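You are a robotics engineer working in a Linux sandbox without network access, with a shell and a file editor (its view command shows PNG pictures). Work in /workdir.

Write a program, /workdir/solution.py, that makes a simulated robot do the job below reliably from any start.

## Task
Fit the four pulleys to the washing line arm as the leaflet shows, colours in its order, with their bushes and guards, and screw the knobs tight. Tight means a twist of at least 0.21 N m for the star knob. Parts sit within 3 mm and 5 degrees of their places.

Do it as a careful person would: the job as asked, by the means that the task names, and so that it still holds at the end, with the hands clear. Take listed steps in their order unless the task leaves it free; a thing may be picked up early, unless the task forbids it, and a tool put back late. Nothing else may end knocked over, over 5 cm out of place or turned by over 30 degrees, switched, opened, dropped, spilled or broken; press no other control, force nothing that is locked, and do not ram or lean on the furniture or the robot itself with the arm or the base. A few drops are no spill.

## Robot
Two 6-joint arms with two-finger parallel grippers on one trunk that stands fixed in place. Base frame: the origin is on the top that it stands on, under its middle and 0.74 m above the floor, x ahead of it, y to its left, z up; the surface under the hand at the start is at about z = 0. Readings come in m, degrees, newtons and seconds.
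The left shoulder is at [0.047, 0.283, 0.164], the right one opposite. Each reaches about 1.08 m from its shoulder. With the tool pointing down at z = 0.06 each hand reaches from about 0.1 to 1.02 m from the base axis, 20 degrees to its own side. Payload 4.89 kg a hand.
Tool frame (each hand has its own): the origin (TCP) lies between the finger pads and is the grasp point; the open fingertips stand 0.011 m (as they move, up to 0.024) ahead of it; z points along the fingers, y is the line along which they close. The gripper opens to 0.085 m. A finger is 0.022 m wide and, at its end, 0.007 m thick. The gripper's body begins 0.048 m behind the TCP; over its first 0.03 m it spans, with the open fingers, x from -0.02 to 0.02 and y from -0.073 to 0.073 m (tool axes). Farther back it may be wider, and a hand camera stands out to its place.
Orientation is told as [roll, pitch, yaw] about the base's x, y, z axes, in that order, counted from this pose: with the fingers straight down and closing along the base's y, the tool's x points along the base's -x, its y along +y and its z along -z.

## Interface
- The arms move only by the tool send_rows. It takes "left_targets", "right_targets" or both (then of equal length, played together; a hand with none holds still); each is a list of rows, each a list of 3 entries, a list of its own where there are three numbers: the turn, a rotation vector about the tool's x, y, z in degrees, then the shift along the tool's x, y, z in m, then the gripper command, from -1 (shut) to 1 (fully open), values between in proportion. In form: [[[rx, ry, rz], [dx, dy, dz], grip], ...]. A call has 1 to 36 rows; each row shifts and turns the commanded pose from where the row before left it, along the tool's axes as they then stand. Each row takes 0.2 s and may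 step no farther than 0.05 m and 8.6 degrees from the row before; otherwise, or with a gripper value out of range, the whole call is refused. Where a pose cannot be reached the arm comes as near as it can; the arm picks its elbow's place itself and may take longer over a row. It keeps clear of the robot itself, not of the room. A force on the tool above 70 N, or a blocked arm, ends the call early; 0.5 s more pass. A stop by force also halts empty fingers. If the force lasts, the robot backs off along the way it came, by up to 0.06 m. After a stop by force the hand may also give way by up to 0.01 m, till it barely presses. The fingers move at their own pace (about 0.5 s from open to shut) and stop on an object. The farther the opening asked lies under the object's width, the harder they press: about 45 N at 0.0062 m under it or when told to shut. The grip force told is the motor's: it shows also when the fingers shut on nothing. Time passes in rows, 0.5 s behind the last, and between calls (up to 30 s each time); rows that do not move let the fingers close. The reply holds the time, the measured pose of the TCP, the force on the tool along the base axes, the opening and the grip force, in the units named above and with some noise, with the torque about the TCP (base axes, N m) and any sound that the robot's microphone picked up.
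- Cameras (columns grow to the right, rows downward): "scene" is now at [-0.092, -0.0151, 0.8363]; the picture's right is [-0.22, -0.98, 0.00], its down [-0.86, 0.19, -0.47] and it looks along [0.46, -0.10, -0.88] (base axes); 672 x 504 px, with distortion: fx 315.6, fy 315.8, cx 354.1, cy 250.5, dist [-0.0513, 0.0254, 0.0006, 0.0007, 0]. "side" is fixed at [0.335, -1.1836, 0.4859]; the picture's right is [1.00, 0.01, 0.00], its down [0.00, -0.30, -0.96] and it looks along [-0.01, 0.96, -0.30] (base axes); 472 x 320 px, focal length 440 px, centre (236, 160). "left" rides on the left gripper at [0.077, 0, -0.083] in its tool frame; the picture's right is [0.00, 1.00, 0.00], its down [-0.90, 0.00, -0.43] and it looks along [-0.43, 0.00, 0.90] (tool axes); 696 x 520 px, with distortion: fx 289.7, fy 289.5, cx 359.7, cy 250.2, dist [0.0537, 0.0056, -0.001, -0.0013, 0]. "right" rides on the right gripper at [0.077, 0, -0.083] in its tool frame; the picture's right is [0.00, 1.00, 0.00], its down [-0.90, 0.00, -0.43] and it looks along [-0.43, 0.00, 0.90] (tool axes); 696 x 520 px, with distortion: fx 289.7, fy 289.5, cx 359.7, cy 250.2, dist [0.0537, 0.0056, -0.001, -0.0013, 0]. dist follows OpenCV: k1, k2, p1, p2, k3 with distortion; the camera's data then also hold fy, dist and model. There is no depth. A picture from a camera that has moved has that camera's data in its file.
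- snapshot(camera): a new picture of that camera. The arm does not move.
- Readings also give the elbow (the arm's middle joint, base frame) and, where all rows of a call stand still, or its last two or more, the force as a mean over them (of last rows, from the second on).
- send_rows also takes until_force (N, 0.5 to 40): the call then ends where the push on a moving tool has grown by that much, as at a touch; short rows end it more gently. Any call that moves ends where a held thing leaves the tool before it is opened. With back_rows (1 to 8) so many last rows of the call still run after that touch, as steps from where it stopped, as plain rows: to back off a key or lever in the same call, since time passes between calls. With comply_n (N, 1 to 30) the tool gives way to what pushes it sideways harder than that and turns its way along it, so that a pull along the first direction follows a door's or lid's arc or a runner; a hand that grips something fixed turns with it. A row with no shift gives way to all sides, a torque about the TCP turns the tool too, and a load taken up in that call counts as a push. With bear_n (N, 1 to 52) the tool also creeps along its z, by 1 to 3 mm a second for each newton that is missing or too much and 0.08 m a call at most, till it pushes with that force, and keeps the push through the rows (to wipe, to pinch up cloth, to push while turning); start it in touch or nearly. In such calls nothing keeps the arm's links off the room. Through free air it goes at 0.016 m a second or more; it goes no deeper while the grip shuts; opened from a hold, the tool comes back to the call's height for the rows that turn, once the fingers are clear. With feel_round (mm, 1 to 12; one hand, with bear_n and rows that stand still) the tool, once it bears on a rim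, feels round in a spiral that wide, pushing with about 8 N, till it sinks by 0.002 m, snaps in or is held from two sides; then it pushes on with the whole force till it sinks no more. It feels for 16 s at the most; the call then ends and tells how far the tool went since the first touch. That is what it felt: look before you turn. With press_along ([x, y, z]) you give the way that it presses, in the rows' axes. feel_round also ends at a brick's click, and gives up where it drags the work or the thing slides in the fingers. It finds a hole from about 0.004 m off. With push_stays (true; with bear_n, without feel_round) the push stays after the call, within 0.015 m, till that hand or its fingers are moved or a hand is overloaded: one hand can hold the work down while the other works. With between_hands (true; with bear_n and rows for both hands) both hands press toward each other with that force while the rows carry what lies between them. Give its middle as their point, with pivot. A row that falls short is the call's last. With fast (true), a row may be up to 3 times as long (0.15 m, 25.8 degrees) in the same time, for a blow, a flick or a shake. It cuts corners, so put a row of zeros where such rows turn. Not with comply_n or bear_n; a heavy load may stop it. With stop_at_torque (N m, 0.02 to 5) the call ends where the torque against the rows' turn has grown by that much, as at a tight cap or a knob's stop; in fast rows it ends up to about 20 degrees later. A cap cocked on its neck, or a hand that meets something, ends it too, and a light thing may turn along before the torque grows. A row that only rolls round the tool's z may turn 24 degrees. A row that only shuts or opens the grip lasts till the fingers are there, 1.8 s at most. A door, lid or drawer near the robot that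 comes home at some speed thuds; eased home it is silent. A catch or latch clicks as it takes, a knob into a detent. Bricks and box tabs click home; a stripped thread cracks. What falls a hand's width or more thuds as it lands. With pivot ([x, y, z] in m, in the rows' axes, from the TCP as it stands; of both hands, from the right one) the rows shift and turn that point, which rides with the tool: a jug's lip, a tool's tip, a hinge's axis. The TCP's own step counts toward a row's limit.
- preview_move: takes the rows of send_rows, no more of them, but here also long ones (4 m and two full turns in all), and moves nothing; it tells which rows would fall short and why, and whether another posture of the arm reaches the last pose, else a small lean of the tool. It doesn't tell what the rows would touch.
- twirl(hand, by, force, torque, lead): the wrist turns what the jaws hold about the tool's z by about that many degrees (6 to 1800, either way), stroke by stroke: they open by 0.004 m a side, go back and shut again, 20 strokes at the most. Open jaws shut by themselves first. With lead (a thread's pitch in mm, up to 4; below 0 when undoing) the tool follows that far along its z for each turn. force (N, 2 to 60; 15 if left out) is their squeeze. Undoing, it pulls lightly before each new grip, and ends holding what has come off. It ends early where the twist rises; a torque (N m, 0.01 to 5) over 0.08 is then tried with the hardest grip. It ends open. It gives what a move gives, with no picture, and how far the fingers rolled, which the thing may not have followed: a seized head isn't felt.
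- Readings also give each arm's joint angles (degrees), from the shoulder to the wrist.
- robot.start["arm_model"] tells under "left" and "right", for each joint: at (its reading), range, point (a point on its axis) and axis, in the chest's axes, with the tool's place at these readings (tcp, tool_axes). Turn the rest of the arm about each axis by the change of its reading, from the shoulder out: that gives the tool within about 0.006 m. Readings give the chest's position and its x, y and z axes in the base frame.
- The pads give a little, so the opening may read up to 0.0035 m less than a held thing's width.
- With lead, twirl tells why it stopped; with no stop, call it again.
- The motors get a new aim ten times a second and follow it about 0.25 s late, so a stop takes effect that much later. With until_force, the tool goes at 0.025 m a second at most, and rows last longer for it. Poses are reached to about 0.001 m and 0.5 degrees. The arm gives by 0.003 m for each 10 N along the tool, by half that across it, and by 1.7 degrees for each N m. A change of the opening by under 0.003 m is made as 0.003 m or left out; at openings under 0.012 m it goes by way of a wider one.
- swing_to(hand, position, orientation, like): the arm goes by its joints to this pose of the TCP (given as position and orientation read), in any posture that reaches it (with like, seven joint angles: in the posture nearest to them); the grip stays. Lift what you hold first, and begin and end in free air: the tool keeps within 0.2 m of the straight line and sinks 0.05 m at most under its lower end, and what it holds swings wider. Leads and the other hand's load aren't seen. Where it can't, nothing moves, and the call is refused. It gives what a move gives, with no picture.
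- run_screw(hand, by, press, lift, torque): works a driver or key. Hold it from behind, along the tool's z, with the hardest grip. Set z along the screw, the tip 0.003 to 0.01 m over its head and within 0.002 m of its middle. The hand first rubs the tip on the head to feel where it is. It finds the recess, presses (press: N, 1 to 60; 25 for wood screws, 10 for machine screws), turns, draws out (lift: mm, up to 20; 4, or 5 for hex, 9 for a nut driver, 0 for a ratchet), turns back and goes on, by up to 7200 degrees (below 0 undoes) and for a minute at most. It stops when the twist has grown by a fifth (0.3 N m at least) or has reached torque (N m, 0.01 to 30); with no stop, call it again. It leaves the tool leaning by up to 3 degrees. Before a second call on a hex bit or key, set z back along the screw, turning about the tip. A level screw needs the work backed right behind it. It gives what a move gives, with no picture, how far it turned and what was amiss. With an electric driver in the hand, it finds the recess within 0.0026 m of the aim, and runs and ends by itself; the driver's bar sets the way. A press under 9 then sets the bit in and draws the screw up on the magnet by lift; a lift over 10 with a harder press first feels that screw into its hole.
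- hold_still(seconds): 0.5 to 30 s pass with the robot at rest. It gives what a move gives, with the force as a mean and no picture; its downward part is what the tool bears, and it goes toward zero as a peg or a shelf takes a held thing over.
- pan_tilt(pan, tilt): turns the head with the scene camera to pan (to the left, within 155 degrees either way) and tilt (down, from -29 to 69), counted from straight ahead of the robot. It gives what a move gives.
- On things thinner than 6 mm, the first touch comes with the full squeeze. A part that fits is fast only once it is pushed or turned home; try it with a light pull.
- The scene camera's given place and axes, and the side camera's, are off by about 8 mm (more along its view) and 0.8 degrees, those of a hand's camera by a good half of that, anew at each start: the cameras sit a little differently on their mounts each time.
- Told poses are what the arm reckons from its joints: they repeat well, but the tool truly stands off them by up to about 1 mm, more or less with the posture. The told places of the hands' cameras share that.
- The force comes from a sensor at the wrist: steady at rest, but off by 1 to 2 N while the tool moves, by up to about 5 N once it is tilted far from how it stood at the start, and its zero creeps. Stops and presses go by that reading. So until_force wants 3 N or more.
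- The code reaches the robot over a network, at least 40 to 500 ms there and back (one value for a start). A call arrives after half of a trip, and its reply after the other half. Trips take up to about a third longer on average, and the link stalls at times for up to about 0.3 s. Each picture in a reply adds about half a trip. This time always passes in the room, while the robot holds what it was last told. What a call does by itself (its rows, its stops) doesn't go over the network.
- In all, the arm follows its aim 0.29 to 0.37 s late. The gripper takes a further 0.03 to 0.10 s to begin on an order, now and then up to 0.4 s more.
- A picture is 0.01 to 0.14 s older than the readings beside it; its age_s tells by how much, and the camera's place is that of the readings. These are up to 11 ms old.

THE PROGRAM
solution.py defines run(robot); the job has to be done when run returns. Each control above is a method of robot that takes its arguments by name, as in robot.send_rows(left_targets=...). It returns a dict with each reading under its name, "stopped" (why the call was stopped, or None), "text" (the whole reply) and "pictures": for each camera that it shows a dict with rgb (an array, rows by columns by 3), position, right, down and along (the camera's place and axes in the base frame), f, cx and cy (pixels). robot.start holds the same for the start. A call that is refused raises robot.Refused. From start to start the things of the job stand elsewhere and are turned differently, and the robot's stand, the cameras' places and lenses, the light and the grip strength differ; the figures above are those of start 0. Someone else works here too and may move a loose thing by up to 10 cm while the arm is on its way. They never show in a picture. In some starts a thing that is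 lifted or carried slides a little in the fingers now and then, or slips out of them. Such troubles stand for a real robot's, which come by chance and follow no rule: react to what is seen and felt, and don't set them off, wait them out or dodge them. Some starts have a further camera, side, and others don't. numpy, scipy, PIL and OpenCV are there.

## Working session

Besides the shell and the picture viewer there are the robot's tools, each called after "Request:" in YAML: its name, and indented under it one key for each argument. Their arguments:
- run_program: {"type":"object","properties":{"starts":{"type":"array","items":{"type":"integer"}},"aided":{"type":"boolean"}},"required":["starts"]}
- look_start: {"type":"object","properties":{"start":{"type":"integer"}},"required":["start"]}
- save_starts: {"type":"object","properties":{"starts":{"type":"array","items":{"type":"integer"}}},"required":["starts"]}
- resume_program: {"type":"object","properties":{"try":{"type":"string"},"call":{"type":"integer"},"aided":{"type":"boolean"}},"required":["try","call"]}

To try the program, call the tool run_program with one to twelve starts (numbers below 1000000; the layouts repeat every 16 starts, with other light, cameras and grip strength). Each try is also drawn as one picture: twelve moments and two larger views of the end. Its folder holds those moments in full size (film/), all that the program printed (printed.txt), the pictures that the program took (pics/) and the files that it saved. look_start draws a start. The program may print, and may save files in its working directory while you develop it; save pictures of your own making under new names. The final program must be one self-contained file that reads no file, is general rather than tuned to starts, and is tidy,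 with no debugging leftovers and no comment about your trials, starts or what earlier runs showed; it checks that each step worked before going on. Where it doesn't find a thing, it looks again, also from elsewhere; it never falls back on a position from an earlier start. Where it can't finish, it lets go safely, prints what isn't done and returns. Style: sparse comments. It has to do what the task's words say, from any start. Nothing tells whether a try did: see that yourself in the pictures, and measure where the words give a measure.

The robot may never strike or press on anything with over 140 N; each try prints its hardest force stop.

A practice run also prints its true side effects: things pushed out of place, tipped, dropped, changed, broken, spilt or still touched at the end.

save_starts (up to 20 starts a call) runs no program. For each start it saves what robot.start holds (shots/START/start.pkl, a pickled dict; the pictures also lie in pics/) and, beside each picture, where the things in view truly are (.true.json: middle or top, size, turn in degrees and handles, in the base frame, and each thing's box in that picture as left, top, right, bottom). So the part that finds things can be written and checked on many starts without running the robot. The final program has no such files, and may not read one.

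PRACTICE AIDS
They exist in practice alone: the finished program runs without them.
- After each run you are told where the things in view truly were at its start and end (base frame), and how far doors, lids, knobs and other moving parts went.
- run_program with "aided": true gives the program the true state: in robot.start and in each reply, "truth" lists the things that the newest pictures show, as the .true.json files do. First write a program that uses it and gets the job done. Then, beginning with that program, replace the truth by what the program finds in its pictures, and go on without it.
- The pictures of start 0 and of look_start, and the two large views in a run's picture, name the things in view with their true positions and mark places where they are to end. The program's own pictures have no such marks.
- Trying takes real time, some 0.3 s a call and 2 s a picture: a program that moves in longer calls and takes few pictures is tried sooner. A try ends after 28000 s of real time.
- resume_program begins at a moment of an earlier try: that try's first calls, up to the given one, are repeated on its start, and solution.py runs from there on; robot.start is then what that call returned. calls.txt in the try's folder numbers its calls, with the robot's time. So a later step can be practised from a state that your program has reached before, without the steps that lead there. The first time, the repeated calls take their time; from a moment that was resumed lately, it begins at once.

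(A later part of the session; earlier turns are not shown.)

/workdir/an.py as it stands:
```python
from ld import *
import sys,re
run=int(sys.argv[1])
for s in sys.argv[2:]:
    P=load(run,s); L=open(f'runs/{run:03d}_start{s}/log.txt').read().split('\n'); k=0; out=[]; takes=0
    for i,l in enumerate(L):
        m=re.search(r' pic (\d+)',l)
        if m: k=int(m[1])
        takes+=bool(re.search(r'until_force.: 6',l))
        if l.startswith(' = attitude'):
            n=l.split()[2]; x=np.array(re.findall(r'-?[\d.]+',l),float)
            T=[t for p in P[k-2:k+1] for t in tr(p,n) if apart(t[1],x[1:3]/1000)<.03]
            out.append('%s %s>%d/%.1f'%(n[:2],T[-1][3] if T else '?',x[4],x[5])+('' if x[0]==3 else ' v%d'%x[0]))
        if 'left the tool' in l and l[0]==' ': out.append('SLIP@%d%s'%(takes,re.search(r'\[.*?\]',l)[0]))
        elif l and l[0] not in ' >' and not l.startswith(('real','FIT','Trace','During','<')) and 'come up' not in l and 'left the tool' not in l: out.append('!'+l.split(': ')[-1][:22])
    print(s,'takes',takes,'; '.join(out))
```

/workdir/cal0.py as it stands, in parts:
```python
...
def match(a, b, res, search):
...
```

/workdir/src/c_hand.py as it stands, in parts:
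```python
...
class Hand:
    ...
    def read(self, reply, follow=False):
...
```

Request:
run_program:
  starts: [1,2,3,4,5,6,7,10,11,12,13,15]
  aided: true

```text
start 1: the program ran to its end; ended at 1038 s after 379 calls; force stops 0; side effects: none; picture: runs/012_start1/film.png
truly, at the start (base frame, m): brass bush middle [0.394, -0.004, 0.011], turned -21.0 degrees; green pulley middle [0.27, 0.199, 0.009], turned -42.0 degrees; line guard middle [0.408, -0.254, 0.008], turned -120.0 degrees; brass bush middle [0.422, -0.116, 0.011], turned 107.0 degrees; red pulley middle [0.36, 0.213, 0.009], turned 179.0 degrees; line guard middle [0.308, -0.392, 0.008], turned -40.0 degrees; brass bush middle [0.359, -0.11, 0.011], turned 20.0 degrees; blue pulley middle [0.515, 0.218, 0.009], turned -88.0 degrees; line guard middle [0.157, -0.493, 0.008], turned 102.0 degrees; brass bush middle [0.454, 0.052, 0.011], turned 19.0 degrees; yellow pulley middle [0.171, 0.261, 0.009], turned 11.0 degrees; line guard middle [0.415, -0.451, 0.008], turned -149.0 degrees; star knob middle [0.124, -0.092, 0.01], turned 33.0 degrees; star knob middle [0.225, -0.154, 0.01], turned -163.0 degrees; star knob middle [0.507, -0.046, 0.01], turned -38.0 degrees; star knob middle [0.507, -0.174, 0.01], turned 145.0 degrees
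truly, at the end (base frame, m): brass bush middle [0.305, 0.0, 0.031], turned -5.0 degrees; green pulley middle [0.305, 0.001, 0.031], turned -12.0 degrees; line guard middle [0.305, 0.0, 0.045], turned -106.0 degrees; brass bush middle [0.305, -0.18, 0.031], turned 120.0 degrees; red pulley middle [0.305, -0.09, 0.031], turned -152.0 degrees; line guard middle [0.305, -0.18, 0.045], turned -55.0 degrees; brass bush middle [0.305, -0.09, 0.031], turned 22.0 degrees; blue pulley middle [0.305, -0.18, 0.031], turned -27.0 degrees; line guard middle [0.305, -0.27, 0.045], turned 105.0 degrees; brass bush middle [0.305, -0.27, 0.031], turned 68.0 degrees; yellow pulley middle [0.304, -0.27, 0.031], turned 35.0 degrees; line guard middle [0.305, -0.09, 0.045], turned -89.0 degrees; star knob middle [0.305, -0.27, 0.062], turned -13.0 degrees; star knob middle [0.305, 0.0, 0.062], turned 168.0 degrees; star knob middle [0.305, -0.09, 0.062], turned -9.0 degrees; star knob middle [0.305, -0.18, 0.062], turned 114.0 degrees
end 1038s
z [31, 31, 45, 31, 31, 45, 31, 31, 45, 31, 31, 45, 62, 62, 62, 62] tilts []
All four pulleys are fitted and their knobs are tight.
real 1058 cpu 36

start 2: the program ran to its end; ended at 1082 s after 409 calls; force stops 0; side effects: none; picture: runs/012_start2/film.png
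truly, at the start (base frame, m): brass bush middle [0.308, 0.175, 0.011], turned -173.0 degrees; green pulley middle [0.084, 0.149, 0.009], turned -54.0 degrees; line guard middle [0.22, -0.263, 0.008], turned -61.0 degrees; brass bush middle [0.407, -0.062, 0.011], turned 83.0 degrees; red pulley middle [0.145, 0.025, 0.009], turned -148.0 degrees; line guard middle [0.448, -0.293, 0.008], turned 173.0 degrees; brass bush middle [0.39, 0.174, 0.011], turned 37.0 degrees; blue pulley middle [0.274, 0.487, 0.009], turned -79.0 degrees; line guard middle [0.322, -0.248, 0.008], turned -68.0 degrees; brass bush middle [0.071, -0.067, 0.011], turned 96.0 degrees; yellow pulley middle [0.423, 0.25, 0.009], turned 21.0 degrees; line guard middle [0.403, -0.413, 0.008], turned -58.0 degrees; star knob middle [0.155, -0.055, 0.01], turned -122.0 degrees; star knob middle [0.411, -0.209, 0.01], turned 64.0 degrees; star knob middle [0.107, -0.128, 0.01], turned 134.0 degrees; star knob middle [0.323, -0.172, 0.01], turned 24.0 degrees
truly, at the end (base frame, m): brass bush middle [0.255, -0.03, 0.031], turned -144.0 degrees; green pulley middle [0.256, 0.15, 0.031], turned -175.0 degrees; line guard middle [0.255, -0.12, 0.045], turned -61.0 degrees; brass bush middle [0.255, 0.06, 0.031], turned 112.0 degrees; red pulley middle [0.256, 0.06, 0.031], turned -103.0 degrees; line guard middle [0.255, 0.06, 0.045], turned -127.0 degrees; brass bush middle [0.255, 0.15, 0.031], turned 37.0 degrees; blue pulley middle [0.256, -0.03, 0.031], turned -139.0 degrees; line guard middle [0.255, 0.15, 0.045], turned -49.0 degrees; brass bush middle [0.255, -0.12, 0.031], turned 121.0 degrees; yellow pulley middle [0.255, -0.12, 0.031], turned 51.0 degrees; line guard middle [0.255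, -0.03, 0.045], turned 1.0 degrees; star knob middle [0.255, 0.06, 0.062], turned 114.0 degrees; star knob middle [0.255, -0.03, 0.062], turned -7.0 degrees; star knob middle [0.255, 0.15, 0.062], turned 113.0 degrees; star knob middle [0.255, -0.12, 0.062], turned 50.0 degrees
end 1081s
z [31, 31, 45, 31, 31, 45, 31, 31, 45, 31, 31, 45, 62, 62, 62, 62] tilts []
All four pulleys are fitted and their knobs are tight.
real 1096 cpu 52

start 3: the program ran to its end; ended at 948 s after 414 calls; force stops 0; side effects: none; picture: runs/012_start3/film.png
truly, at the start (base frame, m): brass bush middle [0.406, 0.358, 0.011], turned 123.0 degrees; green pulley middle [0.211, 0.01, 0.009], turned -70.0 degrees; line guard middle [0.188, -0.091, 0.008], turned 50.0 degrees; brass bush middle [0.23, 0.22, 0.011], turned 138.0 degrees; red pulley middle [0.379, -0.065, 0.009], turned -101.0 degrees; line guard middle [0.325, -0.439, 0.008], turned -43.0 degrees; brass bush middle [0.297, 0.273, 0.011], turned 82.0 degrees; blue pulley middle [0.386, 0.161, 0.009], turned 96.0 degrees; line guard middle [0.198, -0.209, 0.008], turned -128.0 degrees; brass bush middle [0.312, 0.321, 0.011], turned 153.0 degrees; line guard middle [0.551, -0.303, 0.008], turned 154.0 degrees; star knob middle [0.315, -0.27, 0.01], turned 60.0 degrees; star knob middle [0.469, -0.015, 0.01], turned -100.0 degrees; star knob middle [0.158, -0.364, 0.01], turned -88.0 degrees; star knob middle [0.404, -0.22, 0.01], turned 48.0 degrees; pulley leaflet middle [0.648, 0.001, 0.133], turned -89.0 degrees
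truly, at the end (base frame, m): brass bush middle [0.305, 0.1, 0.031], turned 168.0 degrees; green pulley middle [0.304, 0.1, 0.031], turned -55.0 degrees; line guard middle [0.304, 0.1, 0.045], turned 65.0 degrees; brass bush middle [0.305, -0.17, 0.031], turned -133.0 degrees; red pulley middle [0.306, 0.011, 0.031], turned -86.0 degrees; line guard middle [0.305, -0.08, 0.045], turned 17.0 degrees; blue pulley middle [0.305, -0.08, 0.031], turned 110.0 degrees; line guard middle [0.306, -0.17, 0.045], turned -128.0 degrees; yellow pulley middle [0.306, -0.169, 0.031], turned 67.0 degrees; line guard middle [0.305, 0.01, 0.045], turned -146.0 degrees; star knob middle [0.305, -0.08, 0.062], turned 128.0 degrees; star knob middle [0.305, 0.1, 0.062], turned -142.0 degrees; star knob middle [0.305, -0.17, 0.062], turned 51.0 degrees; star knob middle [0.305, 0.01, 0.062], turned 48.0 degrees
end 947s
z [31, 31, 45, 31, 31, 45, 31, 45, 31, 45, 62, 62, 62, 62] tilts []
knob for stud 4: the arm stopped on its way (None)
knob for stud 4: it didn't come up with the hand
All four pulleys are fitted and their knobs are tight.
real 1023 cpu 59

start 4: the program ran to its end; ended at 906 s after 401 calls; force stops 0; side effects: none; picture: runs/012_start4/film.png
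truly, at the start (base frame, m): brass bush middle [0.216, 0.095, 0.011], turned -159.0 degrees; green pulley middle [0.463, 0.24, 0.009], turned 34.0 degrees; line guard middle [0.283, -0.485, 0.008], turned -159.0 degrees; brass bush middle [0.359, 0.075, 0.011], turned 45.0 degrees; red pulley middle [0.12, 0.17, 0.009], turned -122.0 degrees; line guard middle [0.454, -0.261, 0.008], turned -84.0 degrees; brass bush middle [0.432, -0.012, 0.011], turned -95.0 degrees; blue pulley middle [0.201, -0.026, 0.009], turned -1.0 degrees; line guard middle [0.19, -0.144, 0.008], turned -48.0 degrees; brass bush middle [0.471, 0.044, 0.011], turned 65.0 degrees; yellow pulley middle [0.539, 0.124, 0.009], turned -42.0 degrees; line guard middle [0.164, -0.258, 0.008], turned 25.0 degrees; star knob middle [0.324, 0.15, 0.01], turned -76.0 degrees; star knob middle [0.378, -0.266, 0.01], turned -114.0 degrees; star knob middle [0.537, -0.427, 0.01], turned 171.0 degrees; star knob middle [0.423, -0.094, 0.01], turned -123.0 degrees
truly, at the end (base frame, m): brass bush middle [0.305, -0.09, 0.031], turned -144.0 degrees; green pulley middle [0.306, 0.0, 0.031], turned 78.0 degrees; line guard middle [0.305, -0.18, 0.045], turned 179.0 degrees; brass bush middle [0.305, -0.27, 0.031], turned 56.0 degrees; red pulley middle [0.305, -0.09, 0.031], turned -161.0 degrees; line guard middle [0.305, -0.09, 0.045], turned -54.0 degrees; brass bush middle [0.305, 0.0, 0.031], turned -96.0 degrees; blue pulley middle [0.304, -0.181, 0.031], turned 14.0 degrees; line guard middle [0.305, 0.0, 0.045], turned -34.0 degrees; brass bush middle [0.305, -0.18, 0.031], turned 95.0 degrees; yellow pulley middle [0.305, -0.269, 0.031], turned -12.0 degrees; line guard middle [0.305, -0.27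, 0.045], turned 145.0 degrees; star knob middle [0.305, -0.18, 0.062], turned -10.0 degrees; star knob middle [0.305, 0.0, 0.062], turned -125.0 degrees; star knob middle [0.305, -0.27, 0.062], turned 169.0 degrees; star knob middle [0.305, -0.09, 0.062], turned -127.0 degrees
end 906s
z [31, 31, 45, 31, 31, 45, 31, 31, 45, 31, 31, 45, 62, 62, 62, 62] tilts []
All four pulleys are fitted and their knobs are tight.
real 979 cpu 48

start 5: the program ran to its end; ended at 1291 s after 673 calls; force stops 0; side effects: none; picture: runs/012_start5/film.png
truly, at the start (base frame, m): brass bush middle [0.397, -0.042, 0.011], turned 4.0 degrees; green pulley middle [0.478, 0.113, 0.009], turned 13.0 degrees; line guard middle [0.155, -0.322, 0.008], turned 82.0 degrees; brass bush middle [0.469, -0.095, 0.011], turned 174.0 degrees; red pulley middle [0.137, 0.286, 0.009], turned 0.0 degrees; line guard middle [0.459, -0.561, 0.008], turned 51.0 degrees; brass bush middle [0.149, -0.013, 0.011], turned -109.0 degrees; blue pulley middle [0.47, 0.264, 0.009], turned 101.0 degrees; line guard middle [0.307, -0.475, 0.008], turned 86.0 degrees; brass bush middle [0.392, 0.162, 0.011], turned -9.0 degrees; yellow pulley middle [0.191, 0.096, 0.009], turned -97.0 degrees; line guard middle [0.409, -0.276, 0.008], turned 47.0 degrees; star knob middle [0.232, -0.112, 0.01], turned -131.0 degrees; star knob middle [0.116, -0.158, 0.01], turned 127.0 degrees; star knob middle [0.173, -0.077, 0.01], turned -81.0 degrees; star knob middle [0.241, -0.601, 0.01], turned -56.0 degrees
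truly, at the end (base frame, m): brass bush middle [0.305, 0.0, 0.031], turned 17.0 degrees; green pulley middle [0.306, 0.0, 0.031], turned 43.0 degrees; line guard middle [0.155, -0.322, 0.008], turned 82.0 degrees; brass bush middle [0.305, -0.09, 0.031], turned -173.0 degrees; red pulley middle [0.137, 0.286, 0.009], turned 0.0 degrees; line guard middle [0.305, -0.18, 0.045], turned 64.0 degrees; brass bush middle [0.305, -0.27, 0.031], turned -170.0 degrees; blue pulley middle [0.305, -0.181, 0.031], turned 177.0 degrees; line guard middle [0.305, -0.27, 0.045], turned 35.0 degrees; brass bush middle [0.305, -0.18, 0.031], turned 36.0 degrees; yellow pulley middle [0.305, -0.271, 0.031], turned -52.0 degrees; line guard middle [0.305, 0.0, 0.045], turned 46.0 degrees; star knob middle [0.305, 0.0, 0.062], turned -132.0 degrees; star knob middle [0.305, -0.27, 0.062], turned 155.0 degrees; star knob middle [0.305, -0.18, 0.062], turned -9.0 degrees; star knob middle [0.241, -0.601, 0.01], turned -56.0 degrees
end 1291s
z [31, 31, 8, 31, 9, 45, 31, 31, 45, 31, 31, 45, 62, 62, 62, 10] tilts []

red pulley for stud 2: none was found that a hand can take
guard for stud 3: the arm stopped on its way (stopped in row
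guard for stud 4: it didn't come up with the hand
Not done: pulley on stud 2, guard on stud 2, tight knob on s
real 1270 cpu 119

start 6: the program ran to its end; ended at 961 s after 382 calls; force stops 0; side effects: none; picture: runs/012_start6/film.png
truly, at the start (base frame, m): brass bush middle [0.251, 0.238, 0.011], turned -23.0 degrees; green pulley middle [0.28, 0.318, 0.009], turned -33.0 degrees; line guard middle [0.284, -0.433, 0.008], turned 175.0 degrees; brass bush middle [0.22, 0.023, 0.011], turned 153.0 degrees; red pulley middle [0.535, 0.257, 0.009], turned 89.0 degrees; line guard middle [0.332, -0.32, 0.008], turned -110.0 degrees; brass bush middle [0.427, 0.051, 0.011], turned -109.0 degrees; blue pulley middle [0.564, 0.162, 0.009], turned -152.0 degrees; line guard middle [0.461, -0.309, 0.008], turned 45.0 degrees; brass bush middle [0.453, -0.164, 0.011], turned 44.0 degrees; yellow pulley middle [0.368, 0.329, 0.009], turned -121.0 degrees; line guard middle [0.149, -0.318, 0.008], turned -140.0 degrees; star knob middle [0.367, 0.009, 0.01], turned -3.0 degrees; star knob middle [0.429, -0.031, 0.01], turned -170.0 degrees; star knob middle [0.504, -0.075, 0.01], turned 98.0 degrees; star knob middle [0.209, -0.084, 0.01], turned -147.0 degrees
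truly, at the end (base frame, m): brass bush middle [0.305, -0.17, 0.031], turned -82.0 degrees; green pulley middle [0.305, 0.1, 0.031], turned -3.0 degrees; line guard middle [0.305, -0.08, 0.045], turned 126.0 degrees; brass bush middle [0.305, 0.01, 0.031], turned 168.0 degrees; red pulley middle [0.306, 0.01, 0.031], turned 133.0 degrees; line guard middle [0.305, 0.011, 0.045], turned -160.0 degrees; brass bush middle [0.305, 0.1, 0.031], turned -95.0 degrees; blue pulley middle [0.306, -0.08, 0.031], turned -106.0 degrees; line guard middle [0.305, 0.1, 0.045], turned 74.0 degrees; brass bush middle [0.305, -0.08, 0.031], turned 74.0 degrees; yellow pulley middle [0.305, -0.171, 0.031], turned -61.0 degrees; line guard middle [0.305, -0.17, 0.045], turned -171.0 degrees; star knob middle [0.305, 0.1, 0.062], turned -7.0 degrees; star knob middle [0.305, -0.08, 0.062], turned 167.0 degrees; star knob middle [0.305, -0.17, 0.062], turned 50.0 degrees; star knob middle [0.305, 0.01, 0.062], turned -129.0 degrees
end 961s
z [31, 31, 45, 31, 31, 45, 31, 31, 45, 31, 31, 45, 62, 62, 62, 62] tilts []
guard for stud 1: it isn't under the hand
All four pulleys are fitted and their knobs are tight.
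real 989 cpu 46

start 7: the program ran to its end; ended at 994 s after 425 calls; force stops 0; side effects: none; picture: runs/012_start7/film.png
truly, at the start (base frame, m): brass bush middle [0.091, 0.301, 0.011], turned 172.0 degrees; green pulley middle [0.378, 0.24, 0.009], turned 14.0 degrees; line guard middle [0.189, -0.315, 0.008], turned -41.0 degrees; brass bush middle [0.302, 0.25, 0.011], turned -126.0 degrees; red pulley middle [0.446, 0.323, 0.009], turned 155.0 degrees; line guard middle [0.365, -0.292, 0.008], turned 135.0 degrees; brass bush middle [0.37, -0.026, 0.011], turned 3.0 degrees; blue pulley middle [0.167, 0.086, 0.009], turned 151.0 degrees; line guard middle [0.394, -0.123, 0.008], turned -117.0 degrees; brass bush middle [0.474, 0.009, 0.011], turned 28.0 degrees; yellow pulley middle [0.3, 0.414, 0.009], turned -55.0 degrees; line guard middle [0.341, -0.49, 0.008], turned 27.0 degrees; star knob middle [0.435, 0.142, 0.01], turned -124.0 degrees; star knob middle [0.166, -0.152, 0.01], turned -100.0 degrees; star knob middle [0.242, 0.157, 0.01], turned -166.0 degrees; star knob middle [0.416, -0.015, 0.01], turned 5.0 degrees
truly, at the end (base frame, m): brass bush middle [0.305, -0.17, 0.031], turned -116.0 degrees; green pulley middle [0.306, 0.1, 0.031], turned -1.0 degrees; line guard middle [0.305, -0.17, 0.045], turned -63.0 degrees; brass bush middle [0.305, -0.08, 0.031], turned -96.0 degrees; red pulley middle [0.306, 0.01, 0.031], turned -160.0 degrees; line guard middle [0.305, 0.01, 0.045], turned 180.0 degrees; brass bush middle [0.305, 0.1, 0.031], turned 2.0 degrees; blue pulley middle [0.306, -0.08, 0.031], turned 165.0 degrees; line guard middle [0.305, 0.1, 0.045], turned -103.0 degrees; brass bush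 middle [0.305, 0.01, 0.031], turned 58.0 degrees; yellow pulley middle [0.305, -0.171, 0.031], turned 4.0 degrees; line guard middle [0.305, -0.08, 0.045], turned 86.0 degrees; star knob middle [0.305, 0.01, 0.062], turned 174.0 degrees; star knob middle [0.305, -0.08, 0.062], turned -67.0 degrees; star knob middle [0.305, -0.17, 0.062], turned 170.0 degrees; star knob middle [0.305, 0.1, 0.062], turned -9.0 degrees
end 993s
z [31, 31, 45, 31, 31, 45, 31, 31, 45, 31, 31, 45, 62, 62, 62, 62] tilts []
guard for stud 4: it didn't come up with the hand
knob for stud 1: it isn't under the hand
All four pulleys are fitted and their knobs are tight.
real 1027 cpu 49

start 10: the program ran to its end; ended at 1067 s after 385 calls; force stops 0; side effects: none; picture: runs/012_start10/film.png
truly, at the start (base frame, m): brass bush middle [0.428, 0.194, 0.011], turned 41.0 degrees; green pulley middle [0.257, 0.277, 0.009], turned 52.0 degrees; line guard middle [0.293, -0.273, 0.008], turned -179.0 degrees; brass bush middle [0.383, 0.077, 0.011], turned -93.0 degrees; red pulley middle [0.466, -0.066, 0.009], turned -9.0 degrees; line guard middle [0.334, -0.446, 0.008], turned -25.0 degrees; brass bush middle [0.49, -0.179, 0.011], turned -74.0 degrees; blue pulley middle [0.105, 0.007, 0.009], turned -163.0 degrees; line guard middle [0.187, -0.075, 0.008], turned -13.0 degrees; brass bush middle [0.389, -0.136, 0.011], turned 157.0 degrees; yellow pulley middle [0.437, 0.335, 0.009], turned 143.0 degrees; line guard middle [0.458, -0.36, 0.008], turned -87.0 degrees; star knob middle [0.247, 0.1, 0.01], turned -68.0 degrees; star knob middle [0.101, -0.109, 0.01], turned -146.0 degrees; star knob middle [0.374, -0.329, 0.01], turned 34.0 degrees; star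 knob middle [0.371, -0.081, 0.01], turned 71.0 degrees
truly, at the end (base frame, m): brass bush middle [0.305, 0.01, 0.031], turned 55.0 degrees; green pulley middle [0.305, 0.099, 0.031], turned 6.0 degrees; line guard middle [0.305, -0.17, 0.045], turned 134.0 degrees; brass bush middle [0.305, 0.1, 0.031], turned -94.0 degrees; red pulley middle [0.305, 0.01, 0.031], turned 21.0 degrees; line guard middle [0.305, -0.08, 0.045], turned 4.0 degrees; brass bush middle [0.305, -0.17, 0.031], turned -43.0 degrees; blue pulley middle [0.305, -0.08, 0.031], turned -109.0 degrees; line guard middle [0.305, 0.1, 0.045], turned 2.0 degrees; brass bush middle [0.305, -0.08, 0.031], turned 173.0 degrees; yellow pulley middle [0.305, -0.17, 0.031], turned -142.0 degrees; line guard middle [0.305, 0.01, 0.045], turned -28.0 degrees; star knob middle [0.305, 0.01, 0.062], turned -73.0 degrees; star knob middle [0.305, -0.17, 0.062], turned 164.0 degrees; star knob middle [0.305, -0.08, 0.062], turned 49.0 degrees; star knob middle [0.305, 0.1, 0.062], turned 43.0 degrees
end 1066s
z [31, 31, 45, 31, 31, 45, 31, 31, 45, 31, 31, 45, 62, 62, 62, 62] tilts []
guard for stud 3: it has slid in the fingers
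guard for stud 4: it didn't come up with the hand
All four pulleys are fitted and their knobs are tight.
real 1063 cpu 58

start 11: the program ran to its end; ended at 978 s after 358 calls; force stops 0; side effects: none; picture: runs/012_start11/film.png
truly, at the start (base frame, m): brass bush middle [0.423, -0.164, 0.011], turned 133.0 degrees; green pulley middle [0.106, 0.136, 0.009], turned -81.0 degrees; line guard middle [0.45, -0.236, 0.008], turned 98.0 degrees; brass bush middle [0.352, 0.265, 0.011], turned 27.0 degrees; red pulley middle [0.24, 0.193, 0.009], turned -130.0 degrees; line guard middle [0.136, -0.275, 0.008], turned 135.0 degrees; brass bush middle [0.222, -0.097, 0.011], turned 90.0 degrees; blue pulley middle [0.445, 0.019, 0.009], turned 10.0 degrees; line guard middle [0.248, -0.622, 0.008], turned -93.0 degrees; brass bush middle [0.128, 0.066, 0.011], turned 100.0 degrees; yellow pulley middle [0.203, -0.025, 0.009], turned 0.0 degrees; line guard middle [0.368, -0.521, 0.008], turned 180.0 degrees; star knob middle [0.203, -0.176, 0.01], turned 151.0 degrees; star knob middle [0.466, -0.063, 0.01], turned 138.0 degrees; star knob middle [0.376, -0.236, 0.01], turned -132.0 degrees; star knob middle [0.503, -0.322, 0.01], turned 151.0 degrees
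truly, at the end (base frame, m): brass bush middle [0.305, 0.0, 0.031], turned 134.0 degrees; green pulley middle [0.305, 0.0, 0.031], turned 144.0 degrees; line guard middle [0.305, 0.0, 0.045], turned 108.0 degrees; brass bush middle [0.305, -0.18, 0.031], turned 87.0 degrees; red pulley middle [0.306, -0.09, 0.031], turned -90.0 degrees; line guard middle [0.305, -0.27, 0.045], turned 74.0 degrees; brass bush middle [0.305, -0.09, 0.031], turned 101.0 degrees; blue pulley middle [0.306, -0.18, 0.031], turned 40.0 degrees; line guard middle [0.305, -0.18, 0.045], turned -18.0 degrees; brass bush middle [0.305, -0.27, 0.031], turned -170.0 degrees; yellow pulley middle [0.305, -0.269, 0.031], turned 27.0 degrees; line guard middle [0.305, -0.09, 0.045], turned -109.0 degrees; star knob middle [0.305, -0.18, 0.062], turned 165.0 degrees; star knob middle [0.305, -0.09, 0.062], turned 171.0 degrees; star knob middle [0.305, 0.0, 0.062], turned -126.0 degrees; star knob middle [0.305, -0.27, 0.062], turned 108.0 degrees
end 978s
z [31, 31, 45, 31, 31, 45, 31, 31, 45, 31, 31, 45, 62, 62, 62, 62] tilts []
All four pulleys are fitted and their knobs are tight.
real 999 cpu 41

start 12: the program ran to its end; ended at 1078 s after 449 calls; force stops 0; side effects: none; picture: runs/012_start12/film.png
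truly, at the start (base frame, m): brass bush middle [0.385, 0.133, 0.011], turned -73.0 degrees; green pulley middle [0.339, 0.502, 0.009], turned 171.0 degrees; line guard middle [0.359, -0.233, 0.008], turned -124.0 degrees; brass bush middle [0.443, 0.419, 0.011], turned -13.0 degrees; red pulley middle [0.204, 0.304, 0.009], turned -2.0 degrees; line guard middle [0.098, -0.276, 0.008], turned 66.0 degrees; brass bush middle [0.487, 0.108, 0.011], turned 37.0 degrees; blue pulley middle [0.432, 0.302, 0.009], turned -90.0 degrees; line guard middle [0.107, -0.104, 0.008], turned -123.0 degrees; brass bush middle [0.434, 0.126, 0.011], turned -178.0 degrees; yellow pulley middle [0.32, 0.398, 0.009], turned 82.0 degrees; line guard middle [0.157, 0.042, 0.008], turned -104.0 degrees; star knob middle [0.464, -0.17, 0.01], turned -53.0 degrees; star knob middle [0.26, -0.272, 0.01], turned 7.0 degrees; star knob middle [0.203, 0.141, 0.01], turned 6.0 degrees; star knob middle [0.254, -0.035, 0.01], turned -154.0 degrees
truly, at the end (base frame, m): brass bush middle [0.305, 0.2, 0.031], turned -73.0 degrees; green pulley middle [0.305, 0.2, 0.031], turned -144.0 degrees; line guard middle [0.305, 0.02, 0.045], turned -2.0 degrees; brass bush middle [0.305, -0.07, 0.031], turned 66.0 degrees; red pulley middle [0.305, 0.11, 0.031], turned 34.0 degrees; line guard middle [0.305, -0.07, 0.045], turned 131.0 degrees; brass bush middle [0.305, 0.02, 0.031], turned 69.0 degrees; blue pulley middle [0.306, 0.02, 0.031], turned -60.0 degrees; line guard middle [0.305, 0.11, 0.045], turned 39.0 degrees; brass bush middle [0.305, 0.11, 0.031], turned -163.0 degrees; yellow pulley middle [0.305, -0.07, 0.031], turned 146.0 degrees; line guard middle [0.305, 0.2, 0.045],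 turned -72.0 degrees; star knob middle [0.305, 0.11, 0.062], turned -9.0 degrees; star knob middle [0.305, 0.02, 0.062], turned -71.0 degrees; star knob middle [0.305, 0.2, 0.062], turned -8.0 degrees; star knob middle [0.305, -0.07, 0.062], turned 173.0 degrees
end 1077s
z [31, 31, 45, 31, 31, 45, 31, 31, 45, 31, 31, 45, 62, 62, 62, 62] tilts []
guard for stud 1: it didn't come up with the hand
guard for stud 1: it didn't come up with the hand
All four pulleys are fitted and their knobs are tight.
real 1097 cpu 71

start 13: the program ran to its end; ended at 1063 s after 484 calls; force stops 0; side effects: none; picture: runs/012_start13/film.png
truly, at the start (base frame, m): brass bush middle [0.406, -0.075, 0.011], turned -56.0 degrees; green pulley middle [0.18, -0.099, 0.009], turned 97.0 degrees; line guard middle [0.264, -0.359, 0.008], turned 127.0 degrees; brass bush middle [0.062, -0.067, 0.011], turned 171.0 degrees; red pulley middle [0.356, 0.229, 0.009], turned 100.0 degrees; line guard middle [0.3, -0.475, 0.008], turned 2.0 degrees; brass bush middle [0.375, 0.289, 0.011], turned -79.0 degrees; blue pulley middle [0.417, 0.087, 0.009], turned 172.0 degrees; line guard middle [0.443, -0.356, 0.008], turned -78.0 degrees; brass bush middle [0.232, -0.186, 0.011], turned 16.0 degrees; yellow pulley middle [0.592, 0.159, 0.009], turned 173.0 degrees; line guard middle [0.408, -0.522, 0.008], turned 177.0 degrees; star knob middle [0.393, -0.215, 0.01], turned -26.0 degrees; star knob middle [0.045, -0.256, 0.01], turned 82.0 degrees; star knob middle [0.423, -0.131, 0.01], turned -122.0 degrees; star knob middle [0.223, -0.278, 0.01], turned 92.0 degrees
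truly, at the end (base frame, m): brass bush middle [0.305, 0.0, 0.031], turned -55.0 degrees; green pulley middle [0.305, 0.0, 0.031], turned 107.0 degrees; line guard middle [0.306, -0.18, 0.045], turned 82.0 degrees; brass bush middle [0.305, -0.27, 0.031], turned -132.0 degrees; red pulley middle [0.305, -0.09, 0.031], turned 129.0 degrees; line guard middle [0.305, -0.269, 0.045], turned -30.0 degrees; brass bush middle [0.305, -0.18, 0.031], turned -163.0 degrees; blue pulley middle [0.305, -0.179, 0.031], turned 116.0 degrees; line guard middle [0.305, 0.0, 0.045], turned -63.0 degrees; brass bush middle [0.305, -0.09, 0.031], turned 32.0 degrees; yellow pulley middle [0.305, -0.269, 0.031], turned -107.0 degrees; line guard middle [0.305, -0.09, 0.045], turned -138.0 degrees; star knob middle [0.305, -0.09, 0.062], turned -8.0 degrees; star knob middle [0.305, -0.27, 0.062], turned 95.0 degrees; star knob middle [0.305, 0.0, 0.062], turned -129.0 degrees; star knob middle [0.305, -0.18, 0.062], turned 48.0 degrees
end 1063s
z [31, 31, 45, 31, 31, 45, 31, 31, 45, 31, 31, 45, 62, 62, 62, 62] tilts []
 slid in the fingers
blue pulley for stud 3: it isn't under the hand
guard for stud 2: the arm stopped on its way (stopped in row
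guard for stud 4: it slipped out of the fingers
All four pulleys are fitted and their knobs are tight.
real 1113 cpu 85

start 15: the program ran to its end; ended at 1099 s after 428 calls; force stops 0; side effects: none; picture: runs/012_start15/film.png
truly, at the start (base frame, m): brass bush middle [0.353, 0.381, 0.011], turned -115.0 degrees; green pulley middle [0.159, 0.087, 0.009], turned -91.0 degrees; line guard middle [0.318, -0.38, 0.008], turned -24.0 degrees; brass bush middle [0.295, 0.003, 0.011], turned -90.0 degrees; red pulley middle [0.247, 0.322, 0.009], turned -25.0 degrees; line guard middle [0.111, -0.157, 0.008], turned 104.0 degrees; brass bush middle [0.421, 0.112, 0.011], turned -71.0 degrees; blue pulley middle [0.132, 0.261, 0.009], turned -126.0 degrees; line guard middle [0.206, -0.453, 0.008], turned -86.0 degrees; brass bush middle [0.476, -0.206, 0.011], turned 7.0 degrees; yellow pulley middle [0.402, 0.295, 0.009], turned 158.0 degrees; line guard middle [0.374, -0.249, 0.008], turned -38.0 degrees; star knob middle [0.137, 0.008, 0.01], turned -50.0 degrees; star knob middle [0.321, 0.121, 0.01], turned -47.0 degrees; star knob middle [0.185, -0.273, 0.01], turned -24.0 degrees; star knob middle [0.358, -0.112, 0.01], turned -16.0 degrees
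truly, at the end (base frame, m): brass bush middle [0.255, 0.15, 0.031], turned -85.0 degrees; green pulley middle [0.256, 0.15, 0.031], turned -76.0 degrees; line guard middle [0.255, 0.06, 0.045], turned 50.0 degrees; brass bush middle [0.255, -0.03, 0.031], turned -57.0 degrees; red pulley middle [0.255, 0.061, 0.031], turned 20.0 degrees; line guard middle [0.255, -0.03, 0.045], turned 90.0 degrees; brass bush middle [0.255, 0.06, 0.031], turned -20.0 degrees; blue pulley middle [0.255, -0.03, 0.031], turned 158.0 degrees; line guard middle [0.255, -0.12, 0.045], turned -105.0 degrees; brass bush middle [0.255, -0.12, 0.031], turned 7.0 degrees; yellow pulley middle [0.255, -0.121, 0.031], turned 105.0 degrees; line guard middle [0.255, 0.15, 0.045], turned -4.0 degrees; star knob middle [0.255, -0.03, 0.062], turned 93.0 degrees; star knob middle [0.255, 0.06, 0.062], turned -53.0 degrees; star knob middle [0.255, -0.12, 0.062], turned -127.0 degrees; star knob middle [0.255, 0.15, 0.062], turned -9.0 degrees
end 1098s
z [31, 31, 45, 31, 31, 45, 31, 31, 45, 31, 31, 45, 62, 62, 62, 62] tilts []
bush for stud 1: it isn't under the hand
bush for stud 3: it didn't come up with the hand
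guard for stud 3: what was taken for it looks different from
All four pulleys are fitted and their knobs are tight.
real 1172 cpu 63
```

```bash
cd /workdir; python an.py 12 3 5 7 10 12 13 15 | sed 's/\(!none was found that a ; \)\+/!none x; /g'; grep -n "red(" runs/012_start5/log.txt | head -3 | cut -c1-250; n=$(grep -n -m1 "fit (red" runs/012_start5/log.txt | cut -d: -f1); sed -n "$n,$((n+22))p" runs/012_start5/log.txt | grep -v " pic " | sed 's/ F \[.*//' | cut -c1-130
```

```text
3 takes 19 kn 0>0/0.7; !the arm stopped on its; kn 0>0/0.7; kn 0>0/0.8; !All four pulleys are f
5 takes 16 !none x; SLIP@9[322.9, -226.9, 132.6]; gu 0>0/0.8; gu 0>0/0.8; gu 0>0/0.8; SLIP@12[363.8, -514.6, 137.7]; gu 0>0/0.8; !pulley on stud 2, guar
7 takes 20 SLIP@14[194.0, -303.2, 81.0]; gu 0>0/0.7; gu 0>0/0.8; !it isn't under the han; !All four pulleys are f
10 takes 19 !it has slid in the fin; gu 0>0/0.8; gu 0>0/0.8; SLIP@14[292.5, -274.0, 139.9]; gu 0>0/0.8; !All four pulleys are f
12 takes 23 SLIP@11[157.3, 41.4, 141.2]; gu 0>0/0.8; SLIP@12[147.2, 36.2, 91.8]; gu 0>0/0.8; gu 0>0/0.8; gu 0>0/0.8; gu 0>0/0.8; gu 0>0/0.8; !All four pulleys are f
13 takes 24 !it has slid in the fin; bu 0>0/0.9; bu 0>0/0.9; bu 0>0/0.9; !it isn't under the han; SLIP@12[334.9, -218.6, 135.3]; gu 180>180/0.8; gu 0>0/0.9; gu 0>0/0.8; gu 0>0/0.8; gu 0>0/0.8; SLIP@17[386.5, -475.2, 59.4]; !it slipped out of the ; gu 0>0/0.8; !All four pulleys are f
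15 takes 20 !it isn't under the han; SLIP@3[294.4, 4.5, 120.6]; bu 0>0/0.9; bu 0>0/0.9; bl 0>0/0.8; gu ?>114/0.1; !what was taken for it ; !All four pulleys are f
> fit (red, 1)
  #112 190s send_ r  [419.0, -300.9, 551.2] [0.1, -0.1, -0.1]
 = observe ()
  #114 194s send_ r  [359.0, -421.2, 221.8] [0.0, 19.8, -0.2]
 = observe (guard(306,-475), guard(155,-323), knob(241,-601), knob(232,-112))
  #116 197s send_ r  [251.7, -650.4, 222.2] [0.3, 20.0, -50.0]
 = observe (guard(306,-474), knob(241,-600))
  #118 202s send_ r  [209.2, -160.5, 221.0] [0.1, 20.0, 60.0]
 = observe (guard(156,-323), guard(409,-276), knob(233,-113), knob(116,-158), guard(307,-476))
  #120 204s send_ r  [404.6, -131.7, 221.2] [-0.1, 20.2, 40.1]
 = observe (guard(409,-276), knob(174,-77), knob(233,-112), yellow(191,96), knob(117,-158))
  #122 208s send_ r  [479.1, -421.1, 221.6] [-0.1, 19.8, -0.1]
 = observe (guard(459,-561), guard(307,-475), guard(409,-276), knob(242,-601))
  #124 210s send_ r  [418.6, -299.7, 551.2] [-0.1, -0.2, 0.0]
  #125 214s send_ l  [406.0, 128.7, 219.2] [0.1, 19.7, -39.8]
 = observe (yellow(191,97), blue(469,264), knob(233,-110), knob(174,-75))
```

```bash
cd /workdir && cat > st.py <<'E'
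import sys,re,glob,numpy as np
R={}
for f in sorted(glob.glob(f'runs/{int(sys.argv[1]):03d}_start*/log.txt')):
    n=None; prev=''
    for l in open(f):
        m=re.match(r'> fit \((\w+)',l)
        if m: n=m[1] if m[1] in('bush','guard','knob') else 'pulley'
        x=[float(v) for v in re.findall(r'-?\d+\.?\d*(?:e-\d+)?',l)]
        if l.startswith(' = rise'):
            R.setdefault((n,'rise score',x[3]>.4),[]).append(x[3])
            if x[3]>.4: R.setdefault((n,'rise z',1),[]).append(x[2])
        if l.startswith(' = swing'): R.setdefault((n,'swing',x[3]),[]).append(x[4])
        if 'feel_round' in l: R.setdefault((n,'feel',1),[]).append(x[2])
        if 'twirl' in l: R.setdefault((n,'twirl',l.split("'stopped': ")[-1][:50]),[]).append(1)
        if 'sound' in l: R.setdefault((n,'sound',l.split("sound")[-1][:30]),[]).append(1)
        if 'way (None)' in l: print(f,prev[:100])
        prev=l
for k in sorted(R,key=str): print(k,len(R[k]),min(R[k]),np.median(R[k]).round(2),max(R[k]))
E
python st.py 12; grep -B6 "way (None)" runs/012_start3/log.txt | grep -v "pic\|observe" | sed 's/ F \[.*//' | cut -c1-120; grep -B12 "looks different" runs/012_start15/log.txt | grep choose
```

```text
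runs/012_start3/log.txt   #358 788s send_ r  [166.8, -359.5, 65.8] [-0.1, -35.1, -148.5] F [-0.6, -0.6, -0.3] Mz 0.01 w48.5 
('bush', 'rise score', True) 48 0.587 0.66 0.7097
('bush', 'rise z', 1) 48 17.3 19.7 22.7
('bush', 'swing', 0.0) 49 0.5377 0.59 0.6314
('guard', 'feel', 1) 1 8.0 8.0 8.0
('guard', 'rise score', True) 47 0.5395 0.62 0.7083
('guard', 'rise z', 1) 47 35.4 36.3 38.4
('guard', 'swing', 0.0) 48 0.5073 0.59 0.6435
('knob', 'feel', 1) 6 8.0 8.0 8.0
('knob', 'rise score', True) 47 0.4579 0.61 0.6887
('knob', 'rise z', 1) 47 51.2 52.4 53.9
('knob', 'swing', 0.0) 47 0.668 0.75 0.7903
('knob', 'twirl', "  #296 620s twirl r {'by': 720, 'force': 20, 'torq") 1 1 1.0 1
('knob', 'twirl', "  #316 614s twirl r {'by': 720, 'force': 20, 'torq") 1 1 1.0 1
('knob', 'twirl', "  #317 664s twirl r {'by': 720, 'force': 20, 'torq") 1 1 1.0 1
('knob', 'twirl', "  #317 681s twirl r {'by': 720, 'force': 20, 'torq") 1 1 1.0 1
('knob', 'twirl', "  #318 734s twirl r {'by': 720, 'force': 20, 'torq") 1 1 1.0 1
('knob', 'twirl', "  #320 616s twirl r {'by': 720, 'force': 20, 'torq") 1 1 1.0 1
('knob', 'twirl', "  #321 667s twirl r {'by': 720, 'force': 20, 'torq") 1 1 1.0 1
('knob', 'twirl', "  #345 802s twirl r {'by': 720, 'force': 20, 'torq") 1 1 1.0 1
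('knob', 'twirl', "  #351 874s twirl r {'by': 720, 'force': 20, 'torq") 1 1 1.0 1
('knob', 'twirl', "  #352 924s twirl r {'by': 720, 'force': 20, 'torq") 1 1 1.0 1
('knob', 'twirl', "  #371 878s twirl r {'by': 720, 'force': 20, 'torq") 1 1 1.0 1
('knob', 'twirl', "  #372 930s twirl r {'by': 720, 'force': 20, 'torq") 1 1 1.0 1
('knob', 'twirl', "  #372 954s twirl r {'by': 720, 'force': 20, 'torq") 1 1 1.0 1
('knob', 'twirl', "  #373 1006s twirl r {'by': 720, 'force': 20, 'tor") 1 1 1.0 1
('knob', 'twirl', "  #378 970s twirl r {'by': 720, 'force': 20, 'torq") 1 1 1.0 1
('knob', 'twirl', "  #379 1023s twirl r {'by': 720, 'force': 20, 'tor") 1 1 1.0 1
('knob', 'twirl', "'the twist at the wrist rose to the torque asked f") 47 1 1.0 1
('pulley', 'feel', 1) 25 8.0 8.0 30.0
('pulley', 'rise score', True) 47 0.6064 0.68 0.7612
('pulley', 'rise z', 1) 47 19.7 22.7 24.5
('pulley', 'swing', 0.0) 47 0.6097 0.7 0.7995
  #355 774s send_ r  [157.6, -317.7, 84.7] [-0.1, 35.1, 89.5]
 = attitude knob 3 [155.7 -366.9 0.0] tilt 0 score 0.70
 = examine knob(156,-367)
  #357 786s send_ r  [212.5, -255.1, 199.0] [-0.2, -22.2, -132.7]
  #358 788s send_ r  [166.8, -359.5, 65.8] [-0.1, -35.1, -148.5]
knob for stud 4: the arm stopped on its way (None)
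 = choose (right, guard(378,-594|0.61), [378.0 -594.0 31.8 0.0 0.0 -90.0])
```

```bash
cd /workdir && grep -h -B3 -A1 "bear_n': 30" runs/012_start*/log.txt | sed -e "s/send_ //; s/'//g; s/, / /g; s/Mz.*w/w/" | cut -c1-260 | head -11; grep -h "feel_round" runs/012_start*/log.txt | sed -e "s/.*bear_n': \([0-9]*\).*w\([0-9]\)[0-9.]* [0-9.]* /\1 w\2 /; s/0\.[0-9]*/#/g" | cut -c1-170 | sort | uniq -c
```

```text
  #107 192s r {until_force: 10} [306.2 0.0 55.7] [0.0 0.2 -0.1] F [0.3 0.3 -0.2] w 17: touch}
  #108 197s r {bear_n: 8 feel_round: 4} [305.1 -1.3 55.4] [0.8 -0.1 -0.1] F [1.0 1.5 0.5] went since the first touch: [-0.0009 -0.0012 -0.0002]}
  #109 202s r {bear_n: 12 feel_round: 4} [305.3 0.2 55.0] [0.1 -0.2 -0.1] F [-0.5 -0.8 0.4] went since the first touch: [0.0002 0.0014 -0.0003]}
  #110 207s r {bear_n: 30 feel_round: 4} [304.3 0.3 44.0] [-0.3 -0.9 -0.1] F [-0.2 -0.3 1.8] went since the first touch: [-0.0009 0.0002 -0.0111]}
  #111 209s r  [304.4 0.3 44.0] [-0.3 -0.9 -0.1] F [0.0 -0.2 0.2] w64.0 0.1 
      1 12 w5 {'stopped': 'row 3: it sank and bears again, or is held from two sides', 'the right tool went since the first touch': [#, #, -#]}
      1 12 w5 {'stopped': 'row 3: it sank and bears again, or is held from two sides', 'the right tool went since the first touch': [-#, -#, -#]}
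      1 30 w5 {'stopped': 'row 3: it sank and bears again, or is held from two sides', 'the right tool went since the first touch': [-#, #, -#]}
      1 8 w2 {'stopped': 'row 3: it sank and bears again, or is held from two sides', 'the right tool went since the first touch': [-#, -#, -#]}
      2 8 w3 {'stopped': 'row 3: it sank and bears again, or is held from two sides', 'the right tool went since the first touch': [#, -#, #]}
      2 8 w3 {'stopped': 'row 3: it sank and bears again, or is held from two sides', 'the right tool went since the first touch': [-#, #, -#]}
      2 8 w3 {'stopped': 'row 3: it sank and bears again, or is held from two sides', 'the right tool went since the first touch': [-#, -#, -#]}
      1 8 w5 {'stopped': 'row 3: it sank and bears again, or is held from two sides', 'the left tool went since the first touch': [-#, -#, -#]}
     10 8 w5 {'stopped': 'row 3: it sank and bears again, or is held from two sides', 'the right tool went since the first touch': [-#, #, -#]}
     11 8 w5 {'stopped': 'row 3: it sank and bears again, or is held from two sides', 'the right tool went since the first touch': [-#, -#, -#]}
```

```bash
cd /workdir && cat > st2.py <<'E'
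import sys,re,glob,numpy as np
np.set_printoptions(suppress=True,precision=2)
R={}
def rd(l):
    a=[np.array(eval(x)) for x in re.findall(r'\[[^\]]*\]',l)]; return a
for f in sorted(glob.glob(f'runs/{int(sys.argv[1]):03d}_start*/log.txt')):
    n=None; L=open(f).read().split('\n')
    for i,l in enumerate(L):
        m=re.match(r'> fit \((\w+)',l)
        if m: n=m[1] if m[1] in('bush','guard','knob') else 'pulley'
        if "'until_force': 6" in l and L[i+1].startswith('  #') and abs(rd(l)[1][1])<2: R.setdefault((n,'z, dz on grip'),[]).append([rd(l)[0][2],rd(L[i+1])[0][2]-rd(l)[0][2]])
        if "'until_force': 10" in l:
            R.setdefault((n,'F,z', 'touch' in l),[]).append(np.r_[rd(l)[2],rd(l)[0][2]])
            j=i+1
            while 'feel' in L[j]: j+=1
            if j>i+1: R.setdefault((n,'feel shift'),[]).append(rd(L[j-1])[0]-rd(l)[0])
for k in sorted(R,key=str): print(k,len(R[k]),np.median(R[k],0),np.std(R[k],0))
E
python st2.py 12; sed -i "/'twirl' in l/d" st.py
```

```text
('bush', 'F,z', False) 40 [-0.7  -0.65  5.25 50.2 ] [0.7  0.61 1.37 0.37]
('bush', 'F,z', True) 8 [ 0.15  0.1   0.9  50.3 ] [0.56 0.39 0.52 0.13]
('bush', 'z, dz on grip') 50 [30.2  0. ] [0.38 0.14]
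('guard', 'F,z', False) 37 [-0.7 -0.5  4.2 68.9] [1.05 0.48 1.19 0.35]
('guard', 'F,z', True) 10 [ 0.2  -0.15  0.7  69.2 ] [0.3  0.28 0.42 6.55]
('guard', 'feel shift') 1 [ -0.6  -0.2 -22.3] [0. 0. 0.]
('guard', 'z, dz on grip') 54 [32.05  0.  ] [0.38 0.18]
('knob', 'F,z', False) 11 [-1.3 -1.6  4.4 89.4] [1.07 1.27 1.28 0.32]
('knob', 'F,z', True) 36 [-0.25  0.05  0.75 89.2 ] [0.53 0.58 0.65 1.39]
('knob', 'feel shift') 6 [-0.6  -0.75 -4.15] [0.3  0.7  0.76]
('knob', 'z, dz on grip') 47 [28.6  0. ] [0.35 0.1 ]
('pulley', 'F,z', False) 20 [-0.65 -0.5   4.15 46.1 ] [0.57 0.6  1.07 0.26]
('pulley', 'F,z', True) 27 [ 0.1 -0.1  0.4 56.3] [0.62 0.36 0.77 5.  ]
('pulley', 'feel shift') 22 [ -1.25  -0.1  -10.6 ] [0.7  0.77 2.66]
('pulley', 'z, dz on grip') 47 [23.   0.2] [0.42 0.2 ]
```

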